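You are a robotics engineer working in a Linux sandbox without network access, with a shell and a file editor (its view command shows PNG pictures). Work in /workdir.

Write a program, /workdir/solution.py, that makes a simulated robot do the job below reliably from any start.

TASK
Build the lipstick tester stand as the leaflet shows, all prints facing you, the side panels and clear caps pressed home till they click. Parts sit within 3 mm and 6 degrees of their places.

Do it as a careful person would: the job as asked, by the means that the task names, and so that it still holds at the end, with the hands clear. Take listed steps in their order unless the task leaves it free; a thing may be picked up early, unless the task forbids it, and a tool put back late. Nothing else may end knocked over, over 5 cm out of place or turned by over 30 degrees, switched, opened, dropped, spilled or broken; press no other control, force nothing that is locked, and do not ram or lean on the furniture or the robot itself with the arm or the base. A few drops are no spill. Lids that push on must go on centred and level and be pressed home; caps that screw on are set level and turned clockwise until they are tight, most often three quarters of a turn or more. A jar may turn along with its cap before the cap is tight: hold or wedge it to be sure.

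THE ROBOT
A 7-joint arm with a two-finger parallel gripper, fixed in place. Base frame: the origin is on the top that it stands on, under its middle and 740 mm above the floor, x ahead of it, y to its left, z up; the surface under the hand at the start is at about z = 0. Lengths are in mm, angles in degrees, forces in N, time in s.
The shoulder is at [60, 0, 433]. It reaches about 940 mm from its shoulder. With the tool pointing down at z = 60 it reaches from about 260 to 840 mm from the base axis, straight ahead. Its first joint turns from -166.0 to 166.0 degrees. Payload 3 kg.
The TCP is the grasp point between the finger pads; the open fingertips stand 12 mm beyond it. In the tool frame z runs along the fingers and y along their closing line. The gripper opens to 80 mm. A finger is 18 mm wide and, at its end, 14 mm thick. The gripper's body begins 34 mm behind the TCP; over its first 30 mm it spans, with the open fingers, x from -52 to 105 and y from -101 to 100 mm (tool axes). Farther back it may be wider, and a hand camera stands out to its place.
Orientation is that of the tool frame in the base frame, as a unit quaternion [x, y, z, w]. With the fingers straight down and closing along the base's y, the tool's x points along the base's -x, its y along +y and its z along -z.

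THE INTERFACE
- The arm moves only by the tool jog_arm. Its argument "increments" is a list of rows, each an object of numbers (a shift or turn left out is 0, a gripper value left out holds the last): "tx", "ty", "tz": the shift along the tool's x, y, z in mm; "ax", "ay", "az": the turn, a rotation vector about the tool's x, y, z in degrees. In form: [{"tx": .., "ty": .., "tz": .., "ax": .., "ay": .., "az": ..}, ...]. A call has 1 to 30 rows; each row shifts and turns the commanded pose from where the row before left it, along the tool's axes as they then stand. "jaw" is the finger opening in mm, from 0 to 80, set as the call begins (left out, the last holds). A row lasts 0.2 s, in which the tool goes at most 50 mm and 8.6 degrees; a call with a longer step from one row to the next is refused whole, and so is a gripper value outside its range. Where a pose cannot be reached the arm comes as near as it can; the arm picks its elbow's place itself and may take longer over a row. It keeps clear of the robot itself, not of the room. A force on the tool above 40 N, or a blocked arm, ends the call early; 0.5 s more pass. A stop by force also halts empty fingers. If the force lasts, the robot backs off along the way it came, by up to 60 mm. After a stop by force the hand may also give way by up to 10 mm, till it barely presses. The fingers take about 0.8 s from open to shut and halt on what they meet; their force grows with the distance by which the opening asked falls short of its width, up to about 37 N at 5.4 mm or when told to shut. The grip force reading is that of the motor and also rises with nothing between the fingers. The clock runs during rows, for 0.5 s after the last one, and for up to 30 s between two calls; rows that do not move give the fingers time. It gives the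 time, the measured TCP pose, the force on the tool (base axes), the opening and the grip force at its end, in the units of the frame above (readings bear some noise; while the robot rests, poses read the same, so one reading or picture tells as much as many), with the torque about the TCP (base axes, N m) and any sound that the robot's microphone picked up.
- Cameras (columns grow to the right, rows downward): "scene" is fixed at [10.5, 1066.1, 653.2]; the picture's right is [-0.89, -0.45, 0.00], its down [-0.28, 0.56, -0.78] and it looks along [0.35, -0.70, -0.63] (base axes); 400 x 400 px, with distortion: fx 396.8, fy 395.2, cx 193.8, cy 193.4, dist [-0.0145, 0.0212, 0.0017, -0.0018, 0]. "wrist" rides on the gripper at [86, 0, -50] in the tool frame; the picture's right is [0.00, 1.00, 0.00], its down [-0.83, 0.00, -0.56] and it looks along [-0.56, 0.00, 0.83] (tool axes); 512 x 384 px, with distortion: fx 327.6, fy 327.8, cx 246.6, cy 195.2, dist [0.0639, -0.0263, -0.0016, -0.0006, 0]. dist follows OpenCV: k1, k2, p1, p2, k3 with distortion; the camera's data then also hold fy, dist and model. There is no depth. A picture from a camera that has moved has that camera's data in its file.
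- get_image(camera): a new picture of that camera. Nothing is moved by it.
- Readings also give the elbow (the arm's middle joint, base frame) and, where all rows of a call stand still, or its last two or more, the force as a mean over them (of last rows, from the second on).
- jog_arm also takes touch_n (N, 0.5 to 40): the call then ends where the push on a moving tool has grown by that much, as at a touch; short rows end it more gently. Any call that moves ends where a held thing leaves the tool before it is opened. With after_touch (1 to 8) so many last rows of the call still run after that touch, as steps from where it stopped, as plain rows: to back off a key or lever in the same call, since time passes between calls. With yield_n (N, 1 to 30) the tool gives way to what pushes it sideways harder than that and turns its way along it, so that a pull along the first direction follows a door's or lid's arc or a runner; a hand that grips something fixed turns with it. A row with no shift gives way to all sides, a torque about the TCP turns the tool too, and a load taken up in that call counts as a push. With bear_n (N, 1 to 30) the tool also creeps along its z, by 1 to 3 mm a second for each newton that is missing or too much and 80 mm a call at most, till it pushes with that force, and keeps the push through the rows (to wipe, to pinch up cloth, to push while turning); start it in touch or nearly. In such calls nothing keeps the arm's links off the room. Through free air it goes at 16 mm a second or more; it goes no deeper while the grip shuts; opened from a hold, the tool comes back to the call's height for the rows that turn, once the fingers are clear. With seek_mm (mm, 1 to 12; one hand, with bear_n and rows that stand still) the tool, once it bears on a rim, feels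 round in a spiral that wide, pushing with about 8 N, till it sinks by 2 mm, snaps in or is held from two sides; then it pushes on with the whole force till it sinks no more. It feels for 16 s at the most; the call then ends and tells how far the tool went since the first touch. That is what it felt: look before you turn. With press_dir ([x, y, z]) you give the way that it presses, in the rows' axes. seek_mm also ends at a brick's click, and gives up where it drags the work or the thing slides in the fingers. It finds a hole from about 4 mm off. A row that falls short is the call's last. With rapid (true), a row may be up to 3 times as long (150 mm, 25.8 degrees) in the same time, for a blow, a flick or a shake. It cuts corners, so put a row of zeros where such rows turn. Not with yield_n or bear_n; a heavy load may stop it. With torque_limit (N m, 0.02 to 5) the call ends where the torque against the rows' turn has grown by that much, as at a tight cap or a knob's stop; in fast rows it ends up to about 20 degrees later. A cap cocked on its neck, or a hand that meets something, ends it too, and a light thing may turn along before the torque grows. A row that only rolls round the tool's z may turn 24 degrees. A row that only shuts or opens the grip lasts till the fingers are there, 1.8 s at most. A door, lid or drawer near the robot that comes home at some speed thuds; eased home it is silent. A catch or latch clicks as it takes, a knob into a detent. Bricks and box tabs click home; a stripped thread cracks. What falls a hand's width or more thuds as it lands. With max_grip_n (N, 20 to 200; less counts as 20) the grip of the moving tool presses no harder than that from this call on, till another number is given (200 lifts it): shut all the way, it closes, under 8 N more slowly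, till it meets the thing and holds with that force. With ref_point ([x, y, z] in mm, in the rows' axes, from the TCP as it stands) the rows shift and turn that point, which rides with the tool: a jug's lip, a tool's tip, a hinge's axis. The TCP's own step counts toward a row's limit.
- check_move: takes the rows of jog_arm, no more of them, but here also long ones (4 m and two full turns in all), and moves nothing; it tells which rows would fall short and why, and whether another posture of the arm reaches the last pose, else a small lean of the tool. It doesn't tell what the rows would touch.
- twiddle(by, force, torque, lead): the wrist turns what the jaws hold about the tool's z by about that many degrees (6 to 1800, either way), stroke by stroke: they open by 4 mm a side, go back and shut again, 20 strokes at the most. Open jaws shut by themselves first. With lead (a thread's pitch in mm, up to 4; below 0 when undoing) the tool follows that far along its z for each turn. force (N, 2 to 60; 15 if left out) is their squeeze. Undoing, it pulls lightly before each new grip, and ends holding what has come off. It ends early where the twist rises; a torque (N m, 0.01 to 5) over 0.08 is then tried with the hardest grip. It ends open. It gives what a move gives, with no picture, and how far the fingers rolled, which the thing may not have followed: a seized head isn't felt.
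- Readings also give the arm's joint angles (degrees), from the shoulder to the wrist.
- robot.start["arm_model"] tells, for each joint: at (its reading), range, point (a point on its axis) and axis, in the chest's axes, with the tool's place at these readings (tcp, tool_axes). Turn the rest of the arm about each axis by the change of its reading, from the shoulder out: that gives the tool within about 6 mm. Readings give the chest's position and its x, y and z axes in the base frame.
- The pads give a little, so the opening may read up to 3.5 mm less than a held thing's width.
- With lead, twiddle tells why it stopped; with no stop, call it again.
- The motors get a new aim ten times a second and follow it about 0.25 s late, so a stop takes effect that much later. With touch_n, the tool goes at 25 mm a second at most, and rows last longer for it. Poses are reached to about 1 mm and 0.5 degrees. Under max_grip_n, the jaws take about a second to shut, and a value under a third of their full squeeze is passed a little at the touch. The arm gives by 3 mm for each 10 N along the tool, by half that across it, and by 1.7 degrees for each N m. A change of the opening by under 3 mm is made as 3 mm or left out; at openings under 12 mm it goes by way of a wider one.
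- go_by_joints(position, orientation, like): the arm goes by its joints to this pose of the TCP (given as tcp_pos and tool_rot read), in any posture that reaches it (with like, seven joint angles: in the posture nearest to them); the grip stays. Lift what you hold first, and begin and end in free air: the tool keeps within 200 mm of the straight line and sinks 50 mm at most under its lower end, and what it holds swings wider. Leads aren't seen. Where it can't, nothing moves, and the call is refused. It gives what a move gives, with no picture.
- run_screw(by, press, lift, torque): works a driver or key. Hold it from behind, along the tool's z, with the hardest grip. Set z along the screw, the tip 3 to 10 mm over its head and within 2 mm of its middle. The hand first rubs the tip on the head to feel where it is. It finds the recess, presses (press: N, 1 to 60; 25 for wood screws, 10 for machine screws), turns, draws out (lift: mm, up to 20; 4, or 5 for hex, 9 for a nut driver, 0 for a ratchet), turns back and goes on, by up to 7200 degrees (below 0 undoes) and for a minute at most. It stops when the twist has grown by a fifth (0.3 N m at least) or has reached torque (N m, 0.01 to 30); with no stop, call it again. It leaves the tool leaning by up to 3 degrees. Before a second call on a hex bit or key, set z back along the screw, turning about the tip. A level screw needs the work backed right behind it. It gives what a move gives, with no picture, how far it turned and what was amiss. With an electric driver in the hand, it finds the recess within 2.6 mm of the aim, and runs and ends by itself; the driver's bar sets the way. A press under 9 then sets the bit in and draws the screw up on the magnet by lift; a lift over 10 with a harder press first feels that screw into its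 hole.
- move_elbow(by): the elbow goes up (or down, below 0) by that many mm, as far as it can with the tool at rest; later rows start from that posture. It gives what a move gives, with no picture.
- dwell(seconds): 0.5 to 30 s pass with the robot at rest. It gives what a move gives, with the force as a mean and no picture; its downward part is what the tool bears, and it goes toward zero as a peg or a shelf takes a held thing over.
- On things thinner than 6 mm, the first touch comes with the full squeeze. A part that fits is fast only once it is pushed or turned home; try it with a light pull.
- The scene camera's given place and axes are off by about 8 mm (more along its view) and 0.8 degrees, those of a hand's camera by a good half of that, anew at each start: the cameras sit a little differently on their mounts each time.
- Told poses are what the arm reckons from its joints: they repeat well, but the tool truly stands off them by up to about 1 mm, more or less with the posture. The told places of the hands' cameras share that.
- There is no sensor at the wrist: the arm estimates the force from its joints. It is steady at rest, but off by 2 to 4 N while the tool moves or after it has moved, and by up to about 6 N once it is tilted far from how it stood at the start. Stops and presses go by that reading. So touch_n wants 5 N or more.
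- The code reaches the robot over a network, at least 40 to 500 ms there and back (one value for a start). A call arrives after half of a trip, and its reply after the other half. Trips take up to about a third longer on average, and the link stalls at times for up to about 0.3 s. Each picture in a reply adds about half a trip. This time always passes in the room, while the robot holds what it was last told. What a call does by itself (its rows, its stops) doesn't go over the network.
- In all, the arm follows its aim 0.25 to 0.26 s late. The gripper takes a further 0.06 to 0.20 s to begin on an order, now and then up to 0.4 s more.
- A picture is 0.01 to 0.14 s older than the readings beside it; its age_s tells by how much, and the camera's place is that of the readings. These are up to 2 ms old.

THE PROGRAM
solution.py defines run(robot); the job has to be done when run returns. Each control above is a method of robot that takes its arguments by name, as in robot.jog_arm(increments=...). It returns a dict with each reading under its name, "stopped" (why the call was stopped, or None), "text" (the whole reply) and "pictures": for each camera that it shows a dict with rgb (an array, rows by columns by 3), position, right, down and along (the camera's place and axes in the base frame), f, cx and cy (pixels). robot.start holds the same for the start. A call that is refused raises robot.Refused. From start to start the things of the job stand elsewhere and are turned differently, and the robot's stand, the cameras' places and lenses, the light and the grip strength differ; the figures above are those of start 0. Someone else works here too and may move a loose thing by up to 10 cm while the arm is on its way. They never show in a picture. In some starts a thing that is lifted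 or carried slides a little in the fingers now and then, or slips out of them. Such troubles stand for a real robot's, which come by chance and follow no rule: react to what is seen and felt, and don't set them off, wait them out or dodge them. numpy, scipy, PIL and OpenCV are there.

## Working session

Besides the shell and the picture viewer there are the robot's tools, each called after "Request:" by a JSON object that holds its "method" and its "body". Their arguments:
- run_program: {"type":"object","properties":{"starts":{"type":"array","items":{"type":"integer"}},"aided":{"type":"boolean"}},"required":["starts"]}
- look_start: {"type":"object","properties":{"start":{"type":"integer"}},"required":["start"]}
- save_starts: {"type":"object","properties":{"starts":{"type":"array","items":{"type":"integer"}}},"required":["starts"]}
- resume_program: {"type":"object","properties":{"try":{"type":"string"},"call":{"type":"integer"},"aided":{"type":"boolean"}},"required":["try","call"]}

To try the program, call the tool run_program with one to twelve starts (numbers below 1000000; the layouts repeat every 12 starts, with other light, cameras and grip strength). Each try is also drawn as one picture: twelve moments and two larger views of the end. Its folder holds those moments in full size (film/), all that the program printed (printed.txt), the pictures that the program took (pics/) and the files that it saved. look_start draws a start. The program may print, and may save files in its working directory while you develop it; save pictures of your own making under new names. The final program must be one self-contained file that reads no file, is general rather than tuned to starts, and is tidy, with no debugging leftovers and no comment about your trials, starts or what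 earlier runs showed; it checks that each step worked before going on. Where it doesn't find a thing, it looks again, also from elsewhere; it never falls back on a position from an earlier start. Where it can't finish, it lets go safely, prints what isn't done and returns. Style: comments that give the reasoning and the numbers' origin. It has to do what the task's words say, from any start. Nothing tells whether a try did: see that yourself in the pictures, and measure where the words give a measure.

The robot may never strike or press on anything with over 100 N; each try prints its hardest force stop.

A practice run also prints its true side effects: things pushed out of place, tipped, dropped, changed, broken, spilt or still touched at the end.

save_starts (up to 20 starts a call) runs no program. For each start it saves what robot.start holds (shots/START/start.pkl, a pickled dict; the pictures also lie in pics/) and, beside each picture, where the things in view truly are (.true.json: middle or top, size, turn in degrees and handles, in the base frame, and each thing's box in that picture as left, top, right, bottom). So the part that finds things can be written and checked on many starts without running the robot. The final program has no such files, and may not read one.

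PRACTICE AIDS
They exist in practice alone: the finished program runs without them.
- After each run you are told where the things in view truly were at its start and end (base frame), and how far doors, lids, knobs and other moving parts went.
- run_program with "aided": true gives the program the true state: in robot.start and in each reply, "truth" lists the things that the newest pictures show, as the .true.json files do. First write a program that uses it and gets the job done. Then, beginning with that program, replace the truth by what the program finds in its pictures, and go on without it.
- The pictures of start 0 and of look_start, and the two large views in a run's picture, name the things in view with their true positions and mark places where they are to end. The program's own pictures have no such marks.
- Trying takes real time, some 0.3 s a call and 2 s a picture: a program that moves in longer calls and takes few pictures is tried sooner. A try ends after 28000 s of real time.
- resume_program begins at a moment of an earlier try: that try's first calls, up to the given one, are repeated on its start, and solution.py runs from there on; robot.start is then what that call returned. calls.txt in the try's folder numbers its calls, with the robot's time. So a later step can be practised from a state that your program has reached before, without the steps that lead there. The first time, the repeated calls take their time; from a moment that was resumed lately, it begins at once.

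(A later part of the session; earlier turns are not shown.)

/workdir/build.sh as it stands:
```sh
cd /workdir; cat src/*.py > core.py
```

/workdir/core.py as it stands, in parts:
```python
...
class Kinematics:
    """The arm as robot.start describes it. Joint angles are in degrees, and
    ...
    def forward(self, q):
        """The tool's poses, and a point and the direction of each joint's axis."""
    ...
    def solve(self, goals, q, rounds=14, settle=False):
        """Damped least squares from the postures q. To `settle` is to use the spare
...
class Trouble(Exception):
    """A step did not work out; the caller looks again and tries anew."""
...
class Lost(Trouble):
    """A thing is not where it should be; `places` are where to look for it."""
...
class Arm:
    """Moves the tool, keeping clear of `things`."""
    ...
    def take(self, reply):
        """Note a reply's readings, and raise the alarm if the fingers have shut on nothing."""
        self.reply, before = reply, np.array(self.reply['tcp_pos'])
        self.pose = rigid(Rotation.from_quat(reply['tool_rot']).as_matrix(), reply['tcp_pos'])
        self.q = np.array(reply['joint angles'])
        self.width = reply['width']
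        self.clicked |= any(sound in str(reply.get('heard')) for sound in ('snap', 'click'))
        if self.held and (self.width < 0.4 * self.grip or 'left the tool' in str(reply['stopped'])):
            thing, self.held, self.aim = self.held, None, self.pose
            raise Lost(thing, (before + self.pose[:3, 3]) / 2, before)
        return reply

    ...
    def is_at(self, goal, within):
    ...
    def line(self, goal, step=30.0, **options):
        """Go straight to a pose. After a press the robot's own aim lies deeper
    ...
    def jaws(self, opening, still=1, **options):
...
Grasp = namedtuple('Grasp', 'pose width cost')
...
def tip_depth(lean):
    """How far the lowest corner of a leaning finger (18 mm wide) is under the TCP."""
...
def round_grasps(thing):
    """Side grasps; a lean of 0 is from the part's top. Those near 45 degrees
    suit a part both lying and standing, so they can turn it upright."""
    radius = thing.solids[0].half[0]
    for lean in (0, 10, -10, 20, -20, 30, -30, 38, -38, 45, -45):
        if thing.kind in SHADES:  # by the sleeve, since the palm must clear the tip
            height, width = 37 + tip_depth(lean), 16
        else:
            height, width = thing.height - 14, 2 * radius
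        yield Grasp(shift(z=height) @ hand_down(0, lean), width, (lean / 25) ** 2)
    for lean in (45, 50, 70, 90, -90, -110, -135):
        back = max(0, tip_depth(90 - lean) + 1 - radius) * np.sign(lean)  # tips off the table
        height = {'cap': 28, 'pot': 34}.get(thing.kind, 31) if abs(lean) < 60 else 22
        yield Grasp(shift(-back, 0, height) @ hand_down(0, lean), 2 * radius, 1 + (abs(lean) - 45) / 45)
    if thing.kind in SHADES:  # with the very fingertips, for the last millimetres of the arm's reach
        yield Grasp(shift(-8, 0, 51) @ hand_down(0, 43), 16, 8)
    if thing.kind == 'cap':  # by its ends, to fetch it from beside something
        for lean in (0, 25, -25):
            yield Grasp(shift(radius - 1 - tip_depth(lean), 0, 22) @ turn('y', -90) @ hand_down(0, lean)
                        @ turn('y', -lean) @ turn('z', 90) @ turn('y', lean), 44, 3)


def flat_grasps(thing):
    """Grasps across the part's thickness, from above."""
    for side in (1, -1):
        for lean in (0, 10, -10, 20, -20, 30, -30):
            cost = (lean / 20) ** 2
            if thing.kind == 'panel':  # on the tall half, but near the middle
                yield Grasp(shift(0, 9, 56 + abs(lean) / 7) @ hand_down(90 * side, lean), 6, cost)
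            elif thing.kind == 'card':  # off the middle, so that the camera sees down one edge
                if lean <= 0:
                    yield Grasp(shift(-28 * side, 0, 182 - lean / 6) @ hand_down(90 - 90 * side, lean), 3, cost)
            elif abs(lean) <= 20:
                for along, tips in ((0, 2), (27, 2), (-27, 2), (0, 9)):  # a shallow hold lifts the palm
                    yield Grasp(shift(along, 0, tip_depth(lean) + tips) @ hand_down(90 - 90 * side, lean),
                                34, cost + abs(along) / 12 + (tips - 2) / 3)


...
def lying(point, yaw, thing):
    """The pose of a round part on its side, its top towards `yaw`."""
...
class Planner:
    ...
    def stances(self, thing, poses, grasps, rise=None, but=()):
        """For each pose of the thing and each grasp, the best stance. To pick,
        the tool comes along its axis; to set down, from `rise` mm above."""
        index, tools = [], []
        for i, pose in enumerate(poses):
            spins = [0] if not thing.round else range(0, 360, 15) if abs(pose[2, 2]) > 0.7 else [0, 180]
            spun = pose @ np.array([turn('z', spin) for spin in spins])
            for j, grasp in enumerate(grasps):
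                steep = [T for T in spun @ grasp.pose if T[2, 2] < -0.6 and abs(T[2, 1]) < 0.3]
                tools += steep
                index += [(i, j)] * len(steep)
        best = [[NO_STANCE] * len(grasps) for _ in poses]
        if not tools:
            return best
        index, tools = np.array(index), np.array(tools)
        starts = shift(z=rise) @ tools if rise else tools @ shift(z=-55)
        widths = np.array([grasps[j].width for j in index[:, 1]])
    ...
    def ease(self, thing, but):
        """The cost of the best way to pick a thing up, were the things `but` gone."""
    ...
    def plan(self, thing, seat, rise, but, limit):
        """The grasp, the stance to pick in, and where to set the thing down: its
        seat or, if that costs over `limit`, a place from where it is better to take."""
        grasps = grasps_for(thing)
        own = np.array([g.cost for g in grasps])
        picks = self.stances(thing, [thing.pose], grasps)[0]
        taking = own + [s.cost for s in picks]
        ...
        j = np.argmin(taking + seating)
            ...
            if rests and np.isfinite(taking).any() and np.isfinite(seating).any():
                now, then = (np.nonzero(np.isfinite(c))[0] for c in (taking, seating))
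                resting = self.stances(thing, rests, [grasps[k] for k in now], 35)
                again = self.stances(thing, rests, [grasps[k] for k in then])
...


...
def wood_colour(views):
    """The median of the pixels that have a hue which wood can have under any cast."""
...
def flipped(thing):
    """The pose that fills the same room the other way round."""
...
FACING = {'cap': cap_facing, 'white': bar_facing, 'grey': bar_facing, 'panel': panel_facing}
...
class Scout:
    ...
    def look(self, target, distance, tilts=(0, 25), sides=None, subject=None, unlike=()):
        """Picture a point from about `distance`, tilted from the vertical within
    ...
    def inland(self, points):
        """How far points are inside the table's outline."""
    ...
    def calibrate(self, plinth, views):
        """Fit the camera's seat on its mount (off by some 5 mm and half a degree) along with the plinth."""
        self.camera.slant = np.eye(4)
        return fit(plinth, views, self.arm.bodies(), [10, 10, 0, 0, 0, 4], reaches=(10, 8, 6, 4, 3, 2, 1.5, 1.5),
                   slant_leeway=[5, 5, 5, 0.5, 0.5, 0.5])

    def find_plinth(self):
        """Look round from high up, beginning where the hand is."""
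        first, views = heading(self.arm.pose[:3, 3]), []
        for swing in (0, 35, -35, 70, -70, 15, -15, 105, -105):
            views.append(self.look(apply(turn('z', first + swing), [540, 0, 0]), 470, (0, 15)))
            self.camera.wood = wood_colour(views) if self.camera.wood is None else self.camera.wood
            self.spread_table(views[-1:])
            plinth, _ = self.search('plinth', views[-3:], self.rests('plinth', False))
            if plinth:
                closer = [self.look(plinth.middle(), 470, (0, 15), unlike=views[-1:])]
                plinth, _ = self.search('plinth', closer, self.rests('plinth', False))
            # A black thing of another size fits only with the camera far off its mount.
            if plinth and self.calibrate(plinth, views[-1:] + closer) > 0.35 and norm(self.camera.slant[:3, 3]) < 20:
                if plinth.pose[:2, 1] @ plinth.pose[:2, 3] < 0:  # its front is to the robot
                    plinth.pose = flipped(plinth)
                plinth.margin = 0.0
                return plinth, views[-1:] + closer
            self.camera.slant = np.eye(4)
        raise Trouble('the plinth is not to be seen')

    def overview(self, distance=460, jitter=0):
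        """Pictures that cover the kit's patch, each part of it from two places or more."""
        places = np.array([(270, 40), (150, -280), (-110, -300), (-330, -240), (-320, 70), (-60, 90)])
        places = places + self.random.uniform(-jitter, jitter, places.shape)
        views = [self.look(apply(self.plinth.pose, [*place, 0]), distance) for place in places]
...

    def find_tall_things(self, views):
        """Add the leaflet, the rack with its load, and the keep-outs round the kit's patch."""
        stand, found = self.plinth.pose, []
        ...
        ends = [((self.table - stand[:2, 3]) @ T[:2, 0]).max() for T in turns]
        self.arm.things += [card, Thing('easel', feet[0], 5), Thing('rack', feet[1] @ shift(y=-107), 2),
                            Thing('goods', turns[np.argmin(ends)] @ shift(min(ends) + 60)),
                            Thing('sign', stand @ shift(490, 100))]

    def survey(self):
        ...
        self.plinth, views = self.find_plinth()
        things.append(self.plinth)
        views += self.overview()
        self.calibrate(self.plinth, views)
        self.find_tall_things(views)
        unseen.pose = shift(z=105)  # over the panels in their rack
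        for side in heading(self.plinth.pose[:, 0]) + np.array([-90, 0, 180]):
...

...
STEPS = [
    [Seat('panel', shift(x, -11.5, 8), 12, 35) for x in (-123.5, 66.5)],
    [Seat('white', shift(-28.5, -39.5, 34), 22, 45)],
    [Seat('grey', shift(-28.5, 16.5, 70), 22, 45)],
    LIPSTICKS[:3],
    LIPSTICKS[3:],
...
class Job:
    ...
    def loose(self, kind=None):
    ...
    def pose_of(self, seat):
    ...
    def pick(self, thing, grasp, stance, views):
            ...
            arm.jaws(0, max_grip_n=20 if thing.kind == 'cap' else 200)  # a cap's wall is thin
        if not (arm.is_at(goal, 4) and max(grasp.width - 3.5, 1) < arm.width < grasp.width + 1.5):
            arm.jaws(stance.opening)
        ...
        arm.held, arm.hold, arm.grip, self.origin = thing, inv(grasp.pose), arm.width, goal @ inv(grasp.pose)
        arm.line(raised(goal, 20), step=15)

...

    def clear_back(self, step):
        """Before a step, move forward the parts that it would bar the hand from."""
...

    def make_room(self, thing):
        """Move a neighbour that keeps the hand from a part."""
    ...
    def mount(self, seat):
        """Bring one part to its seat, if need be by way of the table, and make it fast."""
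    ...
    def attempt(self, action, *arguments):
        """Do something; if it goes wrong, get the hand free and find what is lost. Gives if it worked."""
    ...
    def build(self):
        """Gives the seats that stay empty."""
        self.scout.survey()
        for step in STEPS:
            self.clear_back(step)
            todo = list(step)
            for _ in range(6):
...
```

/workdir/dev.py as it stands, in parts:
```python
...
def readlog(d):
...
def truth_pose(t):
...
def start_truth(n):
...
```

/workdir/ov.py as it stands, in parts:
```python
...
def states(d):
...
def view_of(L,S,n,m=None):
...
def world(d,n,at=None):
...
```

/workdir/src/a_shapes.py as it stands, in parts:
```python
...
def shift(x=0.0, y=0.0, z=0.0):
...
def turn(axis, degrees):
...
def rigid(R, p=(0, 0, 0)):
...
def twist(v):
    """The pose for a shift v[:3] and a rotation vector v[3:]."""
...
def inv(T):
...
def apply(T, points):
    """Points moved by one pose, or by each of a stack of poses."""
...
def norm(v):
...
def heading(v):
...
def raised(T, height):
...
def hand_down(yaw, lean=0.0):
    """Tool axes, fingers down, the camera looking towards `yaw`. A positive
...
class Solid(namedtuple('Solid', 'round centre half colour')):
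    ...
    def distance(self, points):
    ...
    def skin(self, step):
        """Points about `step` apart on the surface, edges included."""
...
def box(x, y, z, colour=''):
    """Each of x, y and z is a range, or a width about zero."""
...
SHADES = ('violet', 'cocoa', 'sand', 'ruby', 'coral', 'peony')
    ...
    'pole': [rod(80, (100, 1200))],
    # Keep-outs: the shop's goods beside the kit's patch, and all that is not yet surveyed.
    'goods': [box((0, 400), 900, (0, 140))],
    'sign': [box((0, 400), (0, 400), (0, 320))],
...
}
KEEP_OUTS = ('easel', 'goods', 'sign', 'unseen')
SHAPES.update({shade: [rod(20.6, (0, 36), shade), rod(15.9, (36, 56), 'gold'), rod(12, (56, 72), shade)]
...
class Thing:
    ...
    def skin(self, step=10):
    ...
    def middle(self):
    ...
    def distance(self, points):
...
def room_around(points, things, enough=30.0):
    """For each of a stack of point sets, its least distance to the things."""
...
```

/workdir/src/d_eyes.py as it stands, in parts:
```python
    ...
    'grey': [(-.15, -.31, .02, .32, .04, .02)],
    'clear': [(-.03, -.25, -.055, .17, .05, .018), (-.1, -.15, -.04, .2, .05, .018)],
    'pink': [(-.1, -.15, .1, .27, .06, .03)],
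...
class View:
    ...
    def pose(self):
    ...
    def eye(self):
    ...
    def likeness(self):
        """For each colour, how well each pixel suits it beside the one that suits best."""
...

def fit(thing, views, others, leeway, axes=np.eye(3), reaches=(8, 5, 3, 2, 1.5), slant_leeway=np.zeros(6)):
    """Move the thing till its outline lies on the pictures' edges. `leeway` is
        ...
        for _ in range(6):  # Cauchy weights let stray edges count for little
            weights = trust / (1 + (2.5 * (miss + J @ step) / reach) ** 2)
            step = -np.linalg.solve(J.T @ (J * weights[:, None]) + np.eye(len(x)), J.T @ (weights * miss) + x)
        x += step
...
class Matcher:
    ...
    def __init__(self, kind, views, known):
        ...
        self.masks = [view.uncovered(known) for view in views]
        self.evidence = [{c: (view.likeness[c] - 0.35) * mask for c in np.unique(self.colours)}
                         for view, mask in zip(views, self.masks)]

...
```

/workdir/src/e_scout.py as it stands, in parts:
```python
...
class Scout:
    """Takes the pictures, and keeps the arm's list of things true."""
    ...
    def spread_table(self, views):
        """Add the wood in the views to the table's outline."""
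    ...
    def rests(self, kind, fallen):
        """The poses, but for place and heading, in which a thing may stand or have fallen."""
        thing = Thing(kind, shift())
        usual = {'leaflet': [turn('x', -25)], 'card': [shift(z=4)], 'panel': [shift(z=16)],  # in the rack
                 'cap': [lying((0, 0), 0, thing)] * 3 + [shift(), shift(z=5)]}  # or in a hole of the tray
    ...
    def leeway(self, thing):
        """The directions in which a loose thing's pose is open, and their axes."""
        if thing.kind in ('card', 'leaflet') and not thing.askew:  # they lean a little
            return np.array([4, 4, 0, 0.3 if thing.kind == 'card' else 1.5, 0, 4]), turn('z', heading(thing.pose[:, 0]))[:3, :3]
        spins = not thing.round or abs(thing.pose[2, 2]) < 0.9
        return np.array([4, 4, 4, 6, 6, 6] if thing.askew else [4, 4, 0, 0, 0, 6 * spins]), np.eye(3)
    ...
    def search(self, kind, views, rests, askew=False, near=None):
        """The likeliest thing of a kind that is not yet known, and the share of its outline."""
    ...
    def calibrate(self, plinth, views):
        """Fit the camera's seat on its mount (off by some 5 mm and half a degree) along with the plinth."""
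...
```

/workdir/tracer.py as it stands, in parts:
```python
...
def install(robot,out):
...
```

```bash
cd /workdir && python - <<'E'
import re
p='src/d_eyes.py'; s=open(p).read()
s=s.replace("""(-.1, -.15, -.04, .2, .05, .018)],""","""(-.1, -.15, -.04, .2, .05, .018),
              (-.35, -.23, -.012, .17, .05, .014)],  # on the tray""")
s=s.replace("""        self.evidence = [{c: (view.likeness[c] - 0.35) * mask for c in np.unique(self.colours)}
                         for view, mask in zip(views, self.masks)]""","""        # Gold mirrors its surroundings, so that little of it need show its own colour.
        self.evidence = [{c: (view.likeness[c] - (0.1 if c == 'gold' else 0.35)) * mask for c in np.unique(self.colours)}
                         for view, mask in zip(views, self.masks)]""")
s=s.replace("""            weights = trust / (1 + (2.5 * (miss + J @ step) / reach) ** 2)
""","""            weights = trust / (1 + (2.5 * (miss + J @ step) / reach) ** 2) * (G / reach) ** P
""").replace("def fit(thing","G,P=1.5,2\ndef fit(thing")
open(p,'w').write(s)
p='src/e_scout.py'; s=open(p).read()
s=s.replace("[turn('x', -25)]","[shift(z=6) @ turn('x', -30)]").replace("""        if thing.kind in ('card', 'leaflet') and not thing.askew:  # they lean a little
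            return np.array([4, 4, 0, 0.3 if thing.kind == 'card' else 1.5, 0, 4]), turn('z', heading(thing.pose[:, 0]))[:3, :3]
""","""        if thing.kind == 'card' and not thing.askew:  # it leans a little in its slot
            return np.array([4, 4, 0, 0.3, 0, 4]), turn('z', heading(thing.pose[:, 0]))[:3, :3]
""").replace("spins = not thing.round or abs(thing.pose[2, 2]) < 0.9","spins = not thing.round or abs(thing.pose[2, 2]) < 0.9")
open(p,'w').write(s)
E
sh build.sh; cat > t24.py <<'E'
from ov import *
import re,glob
def go(d):
    n=int(d.split('start')[1]); L=dev.readlog(d); S=states(d)
    T=dev.truth_pose([t for t in dev.start_truth(n) if 'plinth' in t['name']][0])
    tr=open(d+'/trace.txt').read(); m=re.findall(r'(\d+) +\d+ +\d+ +calibrate .*\[V(\d+) V(\d+)\] ',tr)[-1]
    a,b=int(m[1]),int(m[2]); ks=[k for k in S if k>b][:6]
    V=[view_of(L,S,k) for k in [a,b]+ks]
    class R: start=L[0][3]
    arm=Arm(R); sc=Scout(arm); sc.camera=V[0].camera
    for v in V: v.camera=sc.camera
    sc.camera.wood=S[ks[0]][3]; sc.camera.slant=np.eye(4); sc.spread_table(V[:2])
    p,sh=sc.search('plinth',V[:2],sc.rests('plinth',False)); p0=p.pose; out=[]
    for G,P in((1.5,0),(1.5,2),(0.7,2),(0.4,2)):
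        core.G,core.P=G,P; p.pose=p0
        s1=sc.calibrate(p,V[:2]); e1=norm((p.pose-T)[:2,3]); s2=sc.calibrate(p,V); e2=norm((p.pose-T)[:2,3])
        out.append('%.2f %4.1f %.2f %4.1f sl%4.1f |'%(s1,e1,s2,e2,norm(sc.camera.slant[:3,3])))
    core.G,core.P=1.5,2
    return '%2d %4.1f '%(n,norm((p0-T)[:2,3]))+' '.join(out)
from multiprocessing import Pool
if __name__=='__main__':
    for r in Pool(2).imap(go,[f'runs/027_start{n}' for n in range(12)]): print(r)
E
OMP_NUM_THREADS=1 python t24.py
```

```text
 0  6.4 0.59  7.6 0.59  0.3 sl 9.4 | 0.59  7.6 0.59  0.3 sl 9.4 | 0.59  7.0 0.59  0.3 sl 8.7 | 0.58  6.6 0.58  0.4 sl 7.8 |
 1  5.6 0.61  7.2 0.53  1.8 sl13.4 | 0.61  7.1 0.53  1.8 sl13.4 | 0.61  5.1 0.52  2.2 sl13.1 | 0.59  3.3 0.52  2.2 sl12.4 |
 2 12.3 0.53  9.1 0.42  1.2 sl 3.8 | 0.53  9.1 0.42  1.2 sl 3.7 | 0.53  8.9 0.42  1.2 sl 3.2 | 0.53  8.8 0.41  1.2 sl 2.7 |
 3  5.6 0.64  0.6 0.51  0.2 sl 5.1 | 0.64  0.6 0.51  0.2 sl 5.1 | 0.64  0.5 0.51  0.3 sl 4.6 | 0.64  0.3 0.51  0.4 sl 4.2 |
 4  2.8 0.41 14.6 0.32 16.9 sl14.2 | 0.44  1.3 0.41  4.1 sl 8.5 | 0.46  1.4 0.36  2.9 sl 3.3 | 0.46  1.4 0.35  2.9 sl 2.8 |
 5  4.0 0.61  1.2 0.53  1.6 sl 3.9 | 0.61  1.2 0.53  1.6 sl 3.9 | 0.61  1.2 0.53  1.6 sl 3.4 | 0.61  1.1 0.53  1.5 sl 3.0 |
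 6  2.1 0.49  0.2 0.48  0.6 sl 5.8 | 0.49  0.1 0.48  0.8 sl 5.9 | 0.49  0.2 0.47  0.3 sl 4.7 | 0.50  0.1 0.47  0.8 sl 2.9 |
 7  3.5 0.60  1.5 0.59  1.5 sl 5.2 | 0.60  1.4 0.59  1.5 sl 5.2 | 0.60  1.2 0.59  1.6 sl 5.0 | 0.59  1.3 0.58  1.6 sl 4.8 |
 8  3.9 0.71  0.5 0.56  0.2 sl 5.6 | 0.71  0.5 0.56  0.2 sl 5.6 | 0.71  0.4 0.56  0.2 sl 5.2 | 0.71  0.3 0.56  0.4 sl 4.6 |
 9  3.3 0.66  1.8 0.52  1.4 sl 4.0 | 0.66  1.8 0.52  1.4 sl 4.0 | 0.66  1.7 0.52  1.4 sl 4.0 | 0.66  1.7 0.52  1.6 sl 3.8 |
10  3.8 0.50  2.3 0.50  1.1 sl11.7 | 0.50  2.3 0.50  1.1 sl11.7 | 0.50  2.3 0.50  1.1 sl11.7 | 0.50  2.3 0.50  1.1 sl11.5 |
11 17.2 0.60  9.4 0.53  0.7 sl 7.5 | 0.59  9.4 0.54  0.7 sl 7.5 | 0.60  9.5 0.54  0.8 sl 7.0 | 0.62  1.5 0.53  1.0 sl 6.4 |
```

```bash
cd /workdir && python - <<'E'
def sub(p,*pairs):
    s=open(p).read()
    for a,b in zip(pairs[::2],pairs[1::2]):
        assert s.count(a)==1,(p,a,s.count(a)); s=s.replace(a,b)
    open(p,'w').write(s)
open('ed.py','w').write('''def sub(p,*pairs):
    p='/workdir/src/'+p; s=open(p).read()
    for a,b in zip(pairs[::2],pairs[1::2]):
        assert s.count(a)==1,(p,a,s.count(a)); s=s.replace(a,b)
    open(p,'w').write(s)
def between(p,a,b,new):
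    p='/workdir/src/'+p; s=open(p).read(); assert s.count(a)==1,(a,s.count(a)); i=s.index(a); j=s.index(b,i+1) if b else len(s)
    open(p,'w').write(s[:i]+new+s[j:])
''')
from ed import *
sub('d_eyes.py',"G,P=1.5,2\n","","""            weights = trust / (1 + (2.5 * (miss + J @ step) / reach) ** 2) * (G / reach) ** P
""","""            weights = trust / (reach ** 2 + (2.5 * (miss + J @ step)) ** 2) * 1.5
""")
sub('a_shapes.py',"""    # Keep-outs: the shop's goods beside the kit's patch, and all that is not yet surveyed.
""","""    # Keep-outs: the wall, the shop's goods beside the kit's patch, and all that is not yet surveyed.
    'wall': [box(3000, (0, 400), (0, 1200))],
""","KEEP_OUTS = ('easel', 'goods',","KEEP_OUTS = ('easel', 'wall', 'goods',")
between('e_scout.py',"    def find_plinth(self):","    def overview(",'''    def find_plinth(self):
        """Look round from high up, beginning where the hand is. The hand keeps
        to the near side of what it looks at, since there is a wall somewhere beyond."""
        views = []
        for swing in heading(self.arm.pose[:3, 3]) + np.array([0, 35, -35, 70, -70, 15, -15, 105, -105]):
            views.append(self.look(apply(turn('z', swing), [540, 0, 0]), 470, (5, 20), [swing + 180]))
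            self.camera.wood = wood_colour(views) if self.camera.wood is None else self.camera.wood
            self.spread_table(views[-1:])
            plinth, share = self.search('plinth', views[-3:], self.rests('plinth', False))
            if share < 0.1:
                continue
            for side in heading(-plinth.middle()) + np.array([-60, 60]):  # glare spoils any single view
                views.append(self.look(plinth.middle(), 450, (12, 25), [side]))
            plinth, _ = self.search('plinth', views[-3:], self.rests('plinth', False))
            # A black thing of another size fits only with the camera far off its mount.
            if plinth and self.calibrate(plinth, views[-3:]) > 0.35 and norm(self.camera.slant[:3, 3]) < 20:
                if plinth.pose[:2, 1] @ plinth.pose[:2, 3] < 0:  # its front is to the robot
                    plinth.pose = flipped(plinth)
                plinth.margin = 0.0
                return plinth, views[-3:]
            self.camera.slant = np.eye(4)
        raise Trouble('the plinth is not to be seen')

''')
sub('e_scout.py',"""        self.camera.slant = np.eye(4)
        return fit(plinth""","""        return fit(plinth""",
"""    def find_tall_things(self, views):
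        \"\"\"Add the leaflet, the rack with its load, and the keep-outs round the kit's patch.\"\"\"""","""    def find_tall_things(self, views, wall):
        \"\"\"Add the leaflet, the rack with its load, and the keep-outs round the kit's patch.\"\"\"""",
"""        self.arm.things += [card, Thing('easel', feet[0], 5), Thing('rack', feet[1] @ shift(y=-107), 2),
""","""        wall.pose = rigid(turns[np.argmin(ends)][:3, :3], feet[0][:3, 3]) @ turn('z', 180) @ shift(y=185)
        self.arm.things += [card, Thing('easel', feet[0], 5), Thing('rack', feet[1] @ shift(y=-107), 2),
""",
"""        things.append(self.plinth)
        views += self.overview()
        self.calibrate(self.plinth, views)
        self.find_tall_things(views)
""","""        wall = Thing('wall', self.plinth.pose @ shift(y=270))  # it is some 350 mm behind, and a little askew
        things += [self.plinth, wall]
        views += self.overview()
        self.find_tall_things(views, wall)
""")
between('c_plan.py',"    if thing.kind == 'cap':  # by its ends","def flat_grasps",'''    # A lying part can also be taken askew or by its ends, to fetch it from beside something.
    for skew in (20, 35) if thing.kind in SHADES else (20, 35, 55, 72, 90):
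        sin, cos = np.sin(np.radians(skew)), np.cos(np.radians(skew))
        width = min(thing.height * sin + 2 * radius * cos, (2 * radius + 18 * sin) / cos)
        for yaw in {skew, -skew, 180 - skew, skew - 180}:
            for lean in (0, 25, -25):
                tool = shift(-12 * (thing.kind in SHADES), 0, max(tip_depth(lean) + 1, radius)) @ hand_down(yaw, lean)
                yield Grasp(inv(lying((0, 0), 0, thing)) @ tool, width, 4 + 3 * sin * cos + abs(lean) / 25)


''')
sub('c_plan.py',"""            spins = [0] if not thing.round else range(0, 360, 15) if abs(pose[2, 2]) > 0.7 else [0, 180]
""","""            spins = [0]
            if thing.round:  # if it lies, its x axis is spun to point down or up
                spins = range(0, 360, 15) if abs(pose[2, 2]) > 0.7 else heading(-pose[2]) + np.array([0, 180])
""","""                now, then = (np.nonzero(np.isfinite(c))[0] for c in (taking, seating))
""","""                now, then = (np.argsort(c)[:min(np.isfinite(c).sum(), 12)] for c in (taking, seating))
""")
between('f_job.py',"        if not (arm.is_at(goal, 4) and max","        arm.line(raised(goal, 20)",'''        thinnest = min(grasp.width, 2 * thing.solids[0].half[0])
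        if not (arm.is_at(goal, 4) and max(thinnest - 3.5, 1) < arm.width < grasp.width + 1.5):
            arm.jaws(stance.opening)
            arm.line(goal @ shift(z=-55))
            raise Lost(thing)
        hold, self.origin = inv(grasp.pose), goal @ inv(grasp.pose)
        if arm.width < thinnest + 3 < grasp.width:  # taken askew, it has turned square to the pads
            hold = rigid(Rotation.align_vectors(hold[:3, 2] * (X + Z), hold[:3, 2])[0].as_matrix()) @ hold
        arm.held, arm.hold, arm.grip = thing, hold, arm.width
''')
between('f_job.py',"    def clear_back(self, step):","    def make_room",'''    def clear_back(self, steps):
        """Move forward the parts that the coming steps would bar the hand from."""
        arm = self.arm
        for thing in [t for t in self.loose() if t.round]:
            built = []
            for step in steps:
                built += [Thing(s.kind, self.pose_of(s), 3) for s in step if s.kind != thing.kind or s.kind == 'cap']
                if any(s.kind == thing.kind for s in step):
                    break
            if thing in arm.things and min([t.distance(thing.middle()) for t in built], default=np.inf) < 170:
                free = self.planner.ease(thing, self.loose())
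                arm.things += built
                barred = self.planner.ease(thing, self.loose())
                del arm.things[-len(built):]
                for _ in range(3 if barred > max(free + 2, 12) else 0):
                    if thing not in arm.things or self.attempt(self.move_aside, thing):
                        break
                    self.make_room(thing)

''')
sub('f_job.py',"""        for step in STEPS:
            self.clear_back(step)
""","""        for k, step in enumerate(STEPS):
            self.clear_back(STEPS[k:])
""")
E
sh build.sh; cat > sim.py <<'E'
# planning-only simulator on surveyed worlds: sim.py layout[:seed] ...
import os; os.environ['OMP_NUM_THREADS']='1'; os.environ['OPENBLAS_NUM_THREADS']='1'
import sys,pickle,time,io,contextlib,glob,traceback,core,tracer
from core import *
class Fake:
    class Refused(Exception): pass
    def __init__(s,start):
        s.start=start; s.kin=Kinematics(start); s.q=np.array(start['joint angles']); s.w=80.; s.n=0; s.last={'time':0}; s.stop=0; s.bad=[]
        s.aim=s.kin.forward(s.q[None])[0][0]
    def reply(s):
        T=s.kin.forward(s.q[None])[0][0]; s.n+=1
        return {'tcp_pos':T[:3,3].tolist(),'tool_rot':Rotation.from_matrix(T[:3,:3]).as_quat().tolist(),'joint angles':s.q.tolist(),'width':s.w,'stopped':None}
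    def jog_arm(s,increments,jaw=None,**k):
        for r in increments:
            s.aim=s.aim@twist(np.array([r[a] for a in('tx','ty','tz','ax','ay','az')]))
            s.q=s.kin.solve(s.aim[None],s.q)[0][0]
        if jaw is not None: s.w=max(jaw,s.stop)
        return s.reply()
    def go_by_joints(s,position,orientation,like):
        s.aim=rigid(Rotation.from_quat(orientation).as_matrix(),position); s.q=np.array(like); return s.reply()
class V:
    def __init__(s,e): s.e=e
    def eye(s): return s.e
def patch():
    Scout.snap=lambda s:V(apply(s.arm.pose,[86,0,-50]))
    Scout.refine=lambda s,t,v:0.6
    Scout.check_stand=(lambda f:lambda s,*a,**k:f(s,*a,**k))(Scout.check_stand)
    core.outline=lambda *a:([],); core.fit=lambda *a,**k:0.6
    for k in FACING: FACING[k]=lambda *a:2.0
    Job.stand_is_there=lambda s,v:True
    def feel(s,goal,depth): s.arm.line(goal,step=10); return 0.0,True
    Job.feel_in=feel
    def click(s): s.arm.clicked=True
    Job.press_till_click=click
    pick=Job.pick
    def p(s,t,g,st,v):
        s.arm.robot.stop=min(g.width,2*t.solids[0].half[0]) if t.round and abs(g.pose[2,1])<0.7 else g.width
        try: pick(s,t,g,st,v)
        finally: s.arm.robot.stop=0
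    Job.pick=p
    press=Job.press
    def pr(s,t):
        try: press(s,t)
        except Lost: pass
        t.home=True
    Job.press=pr
def load(n,seed=0):
    f=[f for f in sorted(glob.glob('/workdir/runs/*/world.pkl')) if int(f.split('start')[1].split('/')[0])%12==n][-1]
    w=pickle.load(open(f,'rb')); r=Fake(w['start']); j=Job(r); arm=j.arm; arm.things=[]
    for k,p,m,sure,askew in w['things']:
        t=Thing(k,p,m); t.sure,t.askew=sure,askew; arm.things.append(t)
    j.scout.table=w['table']; j.scout.plinth=next(t for t in arm.things if t.kind=='plinth'); j.scout.survey=lambda:None
    if seed:
        g=np.random.default_rng(seed*100+n); P=j.scout.plinth.pose
        for t in j.loose():
            if t.kind in('panel','card'): continue
            for _ in range(200):
                m=t.middle(); d=g.uniform(-70,70,2); T=shift(*(m[:2]+d))@turn('z',g.uniform(-180,180) if t.round else g.uniform(-30,30))@shift(*-m[:2])@t.pose
                T[2,3]=T[2,3] if T[2,3]>8 else 0
                pts=apply(T,t.skin(6)); mid=apply(T,[0,0,t.height/2]); loc=apply(inv(P),mid)
                if room_around(pts[None],[o for o in arm.things if o is not t])[0]>12 and j.scout.inland(mid[None])[0]>15 and 260<norm(mid[:2]) and norm(mid[:2]-[60,0])<868 and loc[0]<200 and loc[1]<190: t.pose=T; break
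    return j
def one(a):
    n,seed=(list(map(int,a.split(':')))+[0])[:2]; j=load(n,seed); t0=time.process_time(); out=io.StringIO()
    os.makedirs('/workdir/simtr',exist_ok=True); tracer.D['states']=None; tracer.D['depth']=0; tracer.install(j.arm.robot,open(f'/workdir/simtr/{n}_{seed}.txt','w'))
    with contextlib.redirect_stdout(out):
        try: left=j.build()
        except Exception: traceback.print_exc(file=out); left=[]
    from collections import Counter
    tr=open(f'/workdir/simtr/{n}_{seed}.txt').read()
    return f"{a}: left {[s.kind for s in left][:4]} calls {j.arm.robot.n} cpu {time.process_time()-t0:.0f} aside {tr.count('> move_aside')} down {tr.count('> set_down')} {dict(Counter(out.getvalue().splitlines()))}"
if __name__=='__main__':
    from multiprocessing import Pool
    patch()
    for r in Pool(2).imap(one,sys.argv[1:]): print(r,flush=True)
E
grep -n "def calibrate" -A5 src/e_scout.py
```

```text
145:    def calibrate(self, plinth, views):
146-        """Fit the camera's seat on its mount (off by some 5 mm and half a degree) along with the plinth."""
147-        return fit(plinth, views, self.arm.bodies(), [10, 10, 0, 0, 0, 4], reaches=(10, 8, 6, 4, 3, 2, 1.5, 1.5),
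148-                   slant_leeway=[5, 5, 5, 0.5, 0.5, 0.5])
149-
150-    def find_plinth(self):
```

Request:
{"method": "run_program", "body": {"starts": [4,6,8,10,19,14]}}

```text
start 4: the program ran to its end; ended at 148 s after 109 calls; force stops 0; side effects: none; picture: runs/028_start4/film.png
truly, at the start (base frame, mm): lipstick stand plinth middle [578.0, 38.0, 10.0], turned -134.0 degrees; white tier bar middle [427.0, 191.0, 9.0], turned 50.0 degrees; ruby tester lipstick middle [776.0, 395.0, 38.0], turned 45.0 degrees; coral tester lipstick middle [904.0, 127.0, 38.0], turned -152.0 degrees; peony tester lipstick middle [835.0, 325.0, 38.0], turned -70.0 degrees; grey tier bar middle [319.0, 219.0, 9.0], turned 50.0 degrees; violet tester lipstick middle [387.0, 38.0, 38.0], turned 37.0 degrees; cocoa tester lipstick middle [525.0, 436.0, 38.0], turned -82.0 degrees; sand tester lipstick middle [436.0, 325.0, 38.0], turned 1.0 degrees; header card middle [437.0, -203.0, 104.0], turned -137.0 degrees; applicator pot middle [256.0, 36.0, 27.0], turned -1.0 degrees; stepped side panel middle [394.0, -97.0, 58.0], turned -137.0 degrees; stepped side panel middle [335.0, -152.0, 58.0], turned -137.0 degrees; clear lipstick cap middle [582.0, 463.0, 11.0], turned -26.0 degrees; clear lipstick cap middle [653.0, 447.0, 11.0], turned -137.0 degrees; clear lipstick cap middle [530.0, 201.0, 11.0], turned -143.0 degrees
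truly, at the end (base frame, mm): lipstick stand plinth middle [578.0, 38.0, 10.0], turned -134.0 degrees; white tier bar middle [427.0, 191.0, 9.0], turned 50.0 degrees; ruby tester lipstick middle [776.0, 395.0, 38.0], turned 45.0 degrees; coral tester lipstick middle [904.0, 127.0, 38.0], turned -152.0 degrees; peony tester lipstick middle [835.0, 325.0, 38.0], turned -70.0 degrees; grey tier bar middle [319.0, 219.0, 9.0], turned 50.0 degrees; violet tester lipstick middle [387.0, 38.0, 38.0], turned 37.0 degrees; cocoa tester lipstick middle [525.0, 436.0, 38.0], turned -82.0 degrees; sand tester lipstick middle [436.0, 325.0, 38.0], turned 1.0 degrees; header card middle [437.0, -203.0, 104.0], turned -137.0 degrees; applicator pot middle [256.0, 36.0, 27.0], turned -1.0 degrees; stepped side panel middle [394.0, -97.0, 58.0], turned -137.0 degrees; stepped side panel middle [335.0, -152.0, 58.0], turned -137.0 degrees; clear lipstick cap middle [582.0, 463.0, 11.0], turned -26.0 degrees; clear lipstick cap middle [653.0, 447.0, 11.0], turned -137.0 degrees; clear lipstick cap middle [530.0, 201.0, 11.0], turned -143.0 degrees
[] 109

start 6: the program ran to its end; ended at 141 s after 93 calls; force stops 0; side effects: none; picture: runs/028_start6/film.png
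truly, at the start (base frame, mm): lipstick stand plinth middle [500.0, 33.0, 10.0], turned -135.0 degrees; white tier bar middle [398.0, 180.0, 9.0], turned -139.0 degrees; ruby tester lipstick middle [248.0, 182.0, 38.0], turned -3.0 degrees; coral tester lipstick middle [680.0, 154.0, 38.0], turned 99.0 degrees; peony tester lipstick middle [851.0, 152.0, 38.0], turned 9.0 degrees; grey tier bar middle [421.0, 121.0, 9.0], turned 44.0 degrees; violet tester lipstick middle [803.0, 226.0, 38.0], turned 98.0 degrees; cocoa tester lipstick middle [727.0, 331.0, 38.0], turned -37.0 degrees; sand tester lipstick middle [744.0, 214.0, 38.0], turned -45.0 degrees; header card middle [325.0, -186.0, 104.0], turned -140.0 degrees; applicator pot middle [210.0, 53.0, 27.0], turned 3.0 degrees; stepped side panel middle [287.0, -78.0, 58.0], turned -140.0 degrees; stepped side panel middle [226.0, -130.0, 58.0], turned -140.0 degrees; clear lipstick cap middle [364.0, 347.0, 11.0], turned -21.0 degrees; clear lipstick cap middle [546.0, 488.0, 11.0], turned -132.0 degrees; clear lipstick cap middle [430.0, 430.0, 11.0], turned -56.0 degrees
truly, at the end (base frame, mm): lipstick stand plinth middle [500.0, 33.0, 10.0], turned -135.0 degrees; white tier bar middle [398.0, 180.0, 9.0], turned -139.0 degrees; ruby tester lipstick middle [248.0, 182.0, 38.0], turned -3.0 degrees; coral tester lipstick middle [680.0, 154.0, 38.0], turned 99.0 degrees; peony tester lipstick middle [851.0, 152.0, 38.0], turned 9.0 degrees; grey tier bar middle [421.0, 121.0, 9.0], turned 44.0 degrees; violet tester lipstick middle [803.0, 226.0, 38.0], turned 98.0 degrees; cocoa tester lipstick middle [727.0, 331.0, 38.0], turned -37.0 degrees; sand tester lipstick middle [744.0, 214.0, 38.0],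 turned -45.0 degrees; header card middle [325.0, -186.0, 104.0], turned -140.0 degrees; applicator pot middle [210.0, 53.0, 27.0], turned 3.0 degrees; stepped side panel middle [287.0, -78.0, 58.0], turned -140.0 degrees; stepped side panel middle [226.0, -130.0, 58.0], turned -140.0 degrees; clear lipstick cap middle [364.0, 347.0, 11.0], turned -21.0 degrees; clear lipstick cap middle [546.0, 488.0, 11.0], turned -132.0 degrees; clear lipstick cap middle [430.0, 430.0, 11.0], turned -56.0 degrees
[] 93

start 8: the program ran to its end; ended at 198 s after 130 calls; force stops 0; side effects: none; picture: runs/028_start8/film.png
truly, at the start (base frame, mm): lipstick stand plinth middle [574.0, 61.0, 10.0], turned -132.0 degrees; white tier bar middle [348.0, 247.0, 9.0], turned -64.0 degrees; ruby tester lipstick middle [799.0, 150.0, 38.0], turned -147.0 degrees; coral tester lipstick middle [873.0, 215.0, 38.0], turned 163.0 degrees; peony tester lipstick middle [735.0, 74.0, 38.0], turned -136.0 degrees; grey tier bar middle [244.0, 83.0, 9.0], turned 34.0 degrees; violet tester lipstick middle [437.0, 108.0, 38.0], turned -81.0 degrees; cocoa tester lipstick middle [498.0, 392.0, 38.0], turned 115.0 degrees; sand tester lipstick middle [520.0, 222.0, 38.0], turned 37.0 degrees; header card middle [406.0, -155.0, 104.0], turned -139.0 degrees; applicator pot middle [496.0, -224.0, 27.0], turned -2.0 degrees; stepped side panel middle [366.0, -48.0, 58.0], turned -139.0 degrees; stepped side panel middle [306.0, -101.0, 58.0], turned -139.0 degrees; clear lipstick cap middle [499.0, 160.0, 11.0], turned -117.0 degrees; clear lipstick cap middle [730.0, 271.0, 27.0], turned -135.0 degrees; clear lipstick cap middle [553.0, 296.0, 11.0], turned 154.0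 degrees
truly, at the end (base frame, mm): lipstick stand plinth middle [574.0, 61.0, 10.0], turned -132.0 degrees; white tier bar middle [348.0, 247.0, 9.0], turned -64.0 degrees; ruby tester lipstick middle [799.0, 150.0, 38.0], turned -147.0 degrees; coral tester lipstick middle [873.0, 215.0, 38.0], turned 163.0 degrees; peony tester lipstick middle [735.0, 74.0, 38.0], turned -136.0 degrees; cocoa tester lipstick middle [498.0, 392.0, 38.0], turned 115.0 degrees; sand tester lipstick middle [520.0, 222.0, 38.0], turned 37.0 degrees; header card middle [406.0, -155.0, 104.0], turned -139.0 degrees; applicator pot middle [496.0, -224.0, 27.0], turned -2.0 degrees; stepped side panel middle [306.0, -101.0, 58.0], turned -139.0 degrees; clear lipstick cap middle [730.0, 271.0, 27.0], turned -135.0 degrees; clear lipstick cap middle [553.0, 296.0, 11.0], turned 154.0 degrees; clear lipstick cap middle [819.0, 363.0, 11.0], turned 121.0 degrees; clear lipstick cap middle [827.0, 196.0, 11.0], turned 135.0 degrees; clear lipstick cap middle [703.0, 448.0, 11.0], turned 130.0 degrees; lipstick rack middle [712.0, 289.0, 8.0], turned -135.0 degrees
[] 130

start 10: the program ran to its end; ended at 155 s after 98 calls; force stops 0; side effects: none; picture: runs/028_start10/film.png
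truly, at the start (base frame, mm): lipstick stand plinth middle [501.0, -29.0, 10.0], turned -137.0 degrees; white tier bar middle [233.0, 122.0, 9.0], turned -128.0 degrees; ruby tester lipstick middle [734.0, 120.0, 38.0], turned 172.0 degrees; coral tester lipstick middle [476.0, 179.0, 38.0], turned 65.0 degrees; peony tester lipstick middle [635.0, -49.0, 38.0], turned -54.0 degrees; grey tier bar middle [419.0, 49.0, 9.0], turned -133.0 degrees; violet tester lipstick middle [511.0, 211.0, 38.0], turned 90.0 degrees; cocoa tester lipstick middle [562.0, 351.0, 38.0], turned 93.0 degrees; sand tester lipstick middle [824.0, 88.0, 38.0], turned 85.0 degrees; header card middle [354.0, -259.0, 104.0], turned -126.0 degrees; applicator pot middle [254.0, -8.0, 27.0], turned -150.0 degrees; stepped side panel middle [291.0, -164.0, 58.0], turned -126.0 degrees; stepped side panel middle [244.0, -229.0, 58.0], turned -126.0 degrees; clear lipstick cap middle [688.0, 64.0, 11.0], turned -144.0 degrees; clear lipstick cap middle [644.0, 418.0, 11.0], turned -169.0 degrees; clear lipstick cap middle [372.0, 252.0, 11.0], turned 46.0 degrees
truly, at the end (base frame, mm): lipstick stand plinth middle [501.0, -29.0, 10.0], turned -137.0 degrees; white tier bar middle [233.0, 122.0, 9.0], turned -128.0 degrees; ruby tester lipstick middle [734.0, 120.0, 38.0], turned 172.0 degrees; peony tester lipstick middle [635.0, -49.0, 38.0], turned -54.0 degrees; grey tier bar middle [419.0, 49.0, 9.0], turned -133.0 degrees; cocoa tester lipstick middle [562.0, 351.0, 38.0], turned 93.0 degrees; sand tester lipstick middle [824.0, 88.0, 38.0], turned 85.0 degrees; header card middle [354.0, -259.0, 104.0], turned -126.0 degrees; applicator pot middle [254.0, -8.0, 27.0], turned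 -150.0 degrees; clear lipstick cap middle [688.0, 64.0, 11.0], turned -144.0 degrees; clear lipstick cap middle [644.0, 418.0, 11.0], turned -169.0 degrees; clear lipstick cap middle [372.0, 252.0, 11.0], turned 46.0 degrees; clear lipstick cap middle [798.0, 242.0, 11.0], turned 90.0 degrees; clear lipstick cap middle [499.0, 321.0, 11.0], turned -75.0 degrees; clear lipstick cap middle [666.0, 334.0, 10.0], turned 19.0 degrees; third pusher paddle middle [775.0, 393.0, 27.0], slid to -0.0 (shut 0.0, open 104.0)
truly, parts that move: third pusher paddle slides from 0 (shut) to 104 (open) mm: -0 at the start, -0 to -0 on the way, -0 at the end
[] 98

start 19: the program ran to its end; ended at 143 s after 88 calls; force stops 0; side effects: none; picture: runs/028_start19/film.png
truly, at the start (base frame, mm): lipstick stand plinth middle [334.0, -370.0, 10.0], turned -180.0 degrees; white tier bar middle [363.0, -180.0, 9.0], turned 177.0 degrees; ruby tester lipstick middle [716.0, -413.0, 38.0], turned 45.0 degrees; coral tester lipstick middle [505.0, -468.0, 38.0], turned 179.0 degrees; peony tester lipstick middle [665.0, -546.0, 38.0], turned 161.0 degrees; grey tier bar middle [338.0, -258.0, 9.0], turned 179.0 degrees; violet tester lipstick middle [706.0, -140.0, 38.0], turned -160.0 degrees; cocoa tester lipstick middle [728.0, -191.0, 38.0], turned 140.0 degrees; sand tester lipstick middle [464.0, -108.0, 38.0], turned -170.0 degrees; header card middle [43.0, -389.0, 104.0], turned 180.0 degrees; applicator pot middle [181.0, -100.0, 27.0], turned 122.0 degrees; stepped side panel middle [83.0, -282.0, 58.0], turned 180.0 degrees; stepped side panel middle [3.0, -282.0, 58.0], turned 180.0 degrees; clear lipstick cap middle [262.0, -129.0,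 11.0], turned -170.0 degrees; clear lipstick cap middle [725.0, -337.0, 11.0], turned 113.0 degrees; clear lipstick cap middle [614.0, -81.0, 11.0], turned 132.0 degrees
truly, at the end (base frame, mm): lipstick stand plinth middle [334.0, -370.0, 10.0], turned -180.0 degrees; white tier bar middle [363.0, -180.0, 9.0], turned 177.0 degrees; ruby tester lipstick middle [716.0, -413.0, 38.0], turned 45.0 degrees; coral tester lipstick middle [505.0, -468.0, 38.0], turned 179.0 degrees; peony tester lipstick middle [665.0, -546.0, 38.0], turned 161.0 degrees; grey tier bar middle [338.0, -258.0, 9.0], turned 179.0 degrees; violet tester lipstick middle [706.0, -140.0, 38.0], turned -160.0 degrees; cocoa tester lipstick middle [728.0, -191.0, 38.0], turned 140.0 degrees; sand tester lipstick middle [464.0, -108.0, 38.0], turned -170.0 degrees; header card middle [43.0, -389.0, 104.0], turned 180.0 degrees; applicator pot middle [181.0, -100.0, 27.0], turned 122.0 degrees; stepped side panel middle [83.0, -282.0, 58.0], turned 180.0 degrees; stepped side panel middle [3.0, -282.0, 58.0], turned 180.0 degrees; clear lipstick cap middle [262.0, -129.0, 11.0], turned -170.0 degrees; clear lipstick cap middle [725.0, -337.0, 11.0], turned 113.0 degrees; clear lipstick cap middle [614.0, -81.0, 11.0], turned 132.0 degrees
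[] 88

start 14: the program ran to its end; ended at 64 s after 50 calls; force stops 0; side effects: none; picture: runs/028_start14/film.png
truly, at the start (base frame, mm): lipstick stand plinth middle [597.0, 91.0, 10.0], turned -141.0 degrees; white tier bar middle [460.0, 253.0, 9.0], turned -132.0 degrees; ruby tester lipstick middle [469.0, 470.0, 38.0], turned 7.0 degrees; coral tester lipstick middle [890.0, 231.0, 38.0], turned -159.0 degrees; peony tester lipstick middle [796.0, 230.0, 38.0], turned -130.0 degrees; grey tier bar middle [525.0, 202.0, 9.0], turned -130.0 degrees; violet tester lipstick middle [840.0, 272.0, 38.0], turned 134.0 degrees; cocoa tester lipstick middle [803.0, 179.0, 38.0], turned 31.0 degrees; sand tester lipstick middle [398.0, 313.0, 38.0], turned -55.0 degrees; header card middle [431.0, -134.0, 104.0], turned -137.0 degrees; applicator pot middle [323.0, 251.0, 27.0], turned 19.0 degrees; stepped side panel middle [388.0, -28.0, 58.0], turned -137.0 degrees; stepped side panel middle [329.0, -82.0, 58.0], turned -137.0 degrees; clear lipstick cap middle [546.0, 507.0, 11.0], turned 82.0 degrees; clear lipstick cap middle [612.0, 320.0, 11.0], turned 153.0 degrees; clear lipstick cap middle [620.0, 526.0, 11.0], turned -122.0 degrees
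truly, at the end (base frame, mm): lipstick stand plinth middle [597.0, 91.0, 10.0], turned -141.0 degrees; white tier bar middle [460.0, 253.0, 9.0], turned -132.0 degrees; ruby tester lipstick middle [469.0, 470.0, 38.0], turned 7.0 degrees; coral tester lipstick middle [890.0, 231.0, 38.0], turned -159.0 degrees; peony tester lipstick middle [796.0, 230.0, 38.0], turned -130.0 degrees; grey tier bar middle [525.0, 202.0, 9.0], turned -130.0 degrees; violet tester lipstick middle [840.0, 272.0, 38.0], turned 134.0 degrees; cocoa tester lipstick middle [803.0, 179.0, 38.0], turned 31.0 degrees; sand tester lipstick middle [398.0, 313.0, 38.0], turned -55.0 degrees; header card middle [431.0, -134.0, 104.0], turned -137.0 degrees; applicator pot middle [323.0, 251.0, 27.0], turned 19.0 degrees; stepped side panel middle [388.0, -28.0, 58.0], turned -137.0 degrees; stepped side panel middle [329.0, -82.0, 58.0], turned -137.0 degrees; clear lipstick cap middle [546.0, 507.0, 11.0], turned 82.0 degrees; clear lipstick cap middle [612.0, 320.0, 11.0], turned 153.0 degrees; clear lipstick cap middle [620.0, 526.0, 11.0], turned -122.0 degrees
Traceback (most recent call last):
  File "solution.py", line 8, in run
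    j.scout.survey()
    ~~~~~~~~~~~~~~^^
  File "/workdir/tracer.py", line 27, in g
    try: r=f(*a,**k)
           ~^^^^^^^^
  File "/workdir/core.py", line 1316, in survey
    self.find_tall_things(views, wall)
    ~~~~~~~~~~~~~~~~~~~~~^^^^^^^^^^^^^
  File "/workdir/core.py", line 1293, in find_tall_things
    raise Trouble('the card is not to be seen')
core.Trouble: the card is not to be seen
['card', 'tray', 'white', 'grey', 'pot', 'peony', 'coral', 'ruby', 'violet', 'cocoa', 'sand', 'cap', 'cap', 'cap', 'cap', 'cap', 'cap'] 50
```

```bash
cd /workdir && sed 's/  */ /g; s/ arr//' runs/028_start14/trace.txt | cut -c1-150; grep -h "calibrate\|leaflet" runs/028_start{4,6,8,10,19}/trace.txt | sed 's/  */ /g; s/\[V[^]]*\]//' | cut -c1-130; K=$(python -c "
from ov import *
k=list(states('runs/028_start14')); print(*[f'{a}:{k[-1]}' for a in k[:6]])"); python ov.py runs/028_start14 $K
```

```text
 0 0 0 > survey 
 0 0 0 > find_plinth 
 3 3 0 search plinth [V3] -> [plinth(592.6 85.2 -0.0 y38.7) 0.66]
 9 9 1 search plinth [V3 V6 V9] -> [plinth(593.6 86.2 -0.0 y-141.3) 0.31]
 9 9 1 calibrate plinth(593.6 86.2 -0.0 y-141.3) [V3 V6 V9] -> 0.61 now plinth(598.6 93.6 -0.0 y-141.0)
 9 9 1 > overview 
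 27 30 4 search leaflet [V3 V6 V9 V12 V16 V19] -> [leaflet(702.1 30.2 6.0 top>-44 t30) 0.59]
 27 30 5 search panel [V3 V6 V9 V12 V16 V19] -> [panel(387.3 -25.5 16.0 y-136.9) 0.25]
 27 30 6 search panel [V3 V6 V9 V12 V16 V19] -> [panel(328.4 -81.7 16.0 y-137.5) 0.23]
 32 40 7 search card [V32 V3 V6 V9 V12 V16] -> [card(434.9 -134.4 4.0 y-136.3) 0.36]
 35 43 8 search card [V32 V35 V3 V6 V9 V12] -> [card(445.9 -126.1 4.0 y-137.2) 0.23]
 38 46 8 search card [V32 V35 V38 V3 V6 V9] -> [card(445.8 -126.7 4.0 y-136.9) 0.20]
 43 54 9 search card [V32 V35 V38 V43 V3 V6] -> [card(435.7 -135.5 4.0 y-136.6) 0.31]
 46 58 10 search card [V32 V35 V38 V43 V46 V3] -> [card(435.0 -134.6 4.0 y-136.7) 0.31]
 50 64 11 search card [V32 V35 V38 V43 V46 V50] -> [card(435.0 -134.3 4.0 y-136.4) 0.30]
 50 64 11 ! survey Trouble the card is not to be seen
 17 20 2 calibrate plinth(580.8 40.7 -0.0 y-134.3)  -> 0.56 now plinth(578.5 39.0 -0.0 y-134.0)
 35 38 4 search leaflet  arr -> [leaflet(632.5 -82.7 6.0 top>-45 t30) 0.60]
 68 86 15 calibrate plinth(578.5 39.0 -0.0 y-134.0)  -> 0.56 now plinth(578.9 37.3 -0.0 y-134.2)
 16 20 2 calibrate plinth(500.5 32.6 -0.0 y44.7)  -> 0.60 now plinth(499.2 32.2 -0.0 y45.3)
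 35 44 5 search leaflet  arr -> [leaflet(565.1 -54.3 6.0 top>-45 t30) 0.63]
 55 77 11 calibrate plinth(499.2 32.2 -0.0 y-134.7)  -> 0.64 now plinth(499.4 32.7 -0.0 y-135.0)
 16 21 2 calibrate plinth(567.3 50.8 -0.0 y48.1)  -> 0.62 now plinth(572.1 59.0 -0.0 y47.6)
 33 42 4 search leaflet  arr -> [leaflet(706.9 -26.0 6.0 top>-49 t30) 0.68]
 61 84 13 calibrate plinth(572.1 59.0 -0.0 y-132.4)  -> 0.60 now plinth(574.0 61.1 -0.0 y-132.2)
 7 8 1 calibrate plinth(489.9 -28.9 -0.0 y-137.0)  -> 0.49 now plinth(500.7 -29.5 -0.0 y-137.0)
 27 35 4 search leaflet  arr -> [leaflet(624.7 -117.8 6.0 top>-49 t30) 0.65]
 47 66 9 calibrate plinth(500.7 -29.5 -0.0 y-137.0)  -> 0.51 now plinth(501.6 -28.6 -0.0 y-136.8)
 10 11 1 calibrate plinth(339.0 -372.0 -0.0 y-0.3)  -> 0.58 now plinth(334.4 -370.3 -0.0 y0.0)
 27 33 4 search leaflet  arr -> [leaflet(227.8 -478.5 6.0 top>-88 t30) 0.48]
 46 62 9 calibrate plinth(334.4 -370.3 -0.0 y-180.0)  -> 0.63 now plinth(333.6 -370.9 -0.0 y-179.8)
```

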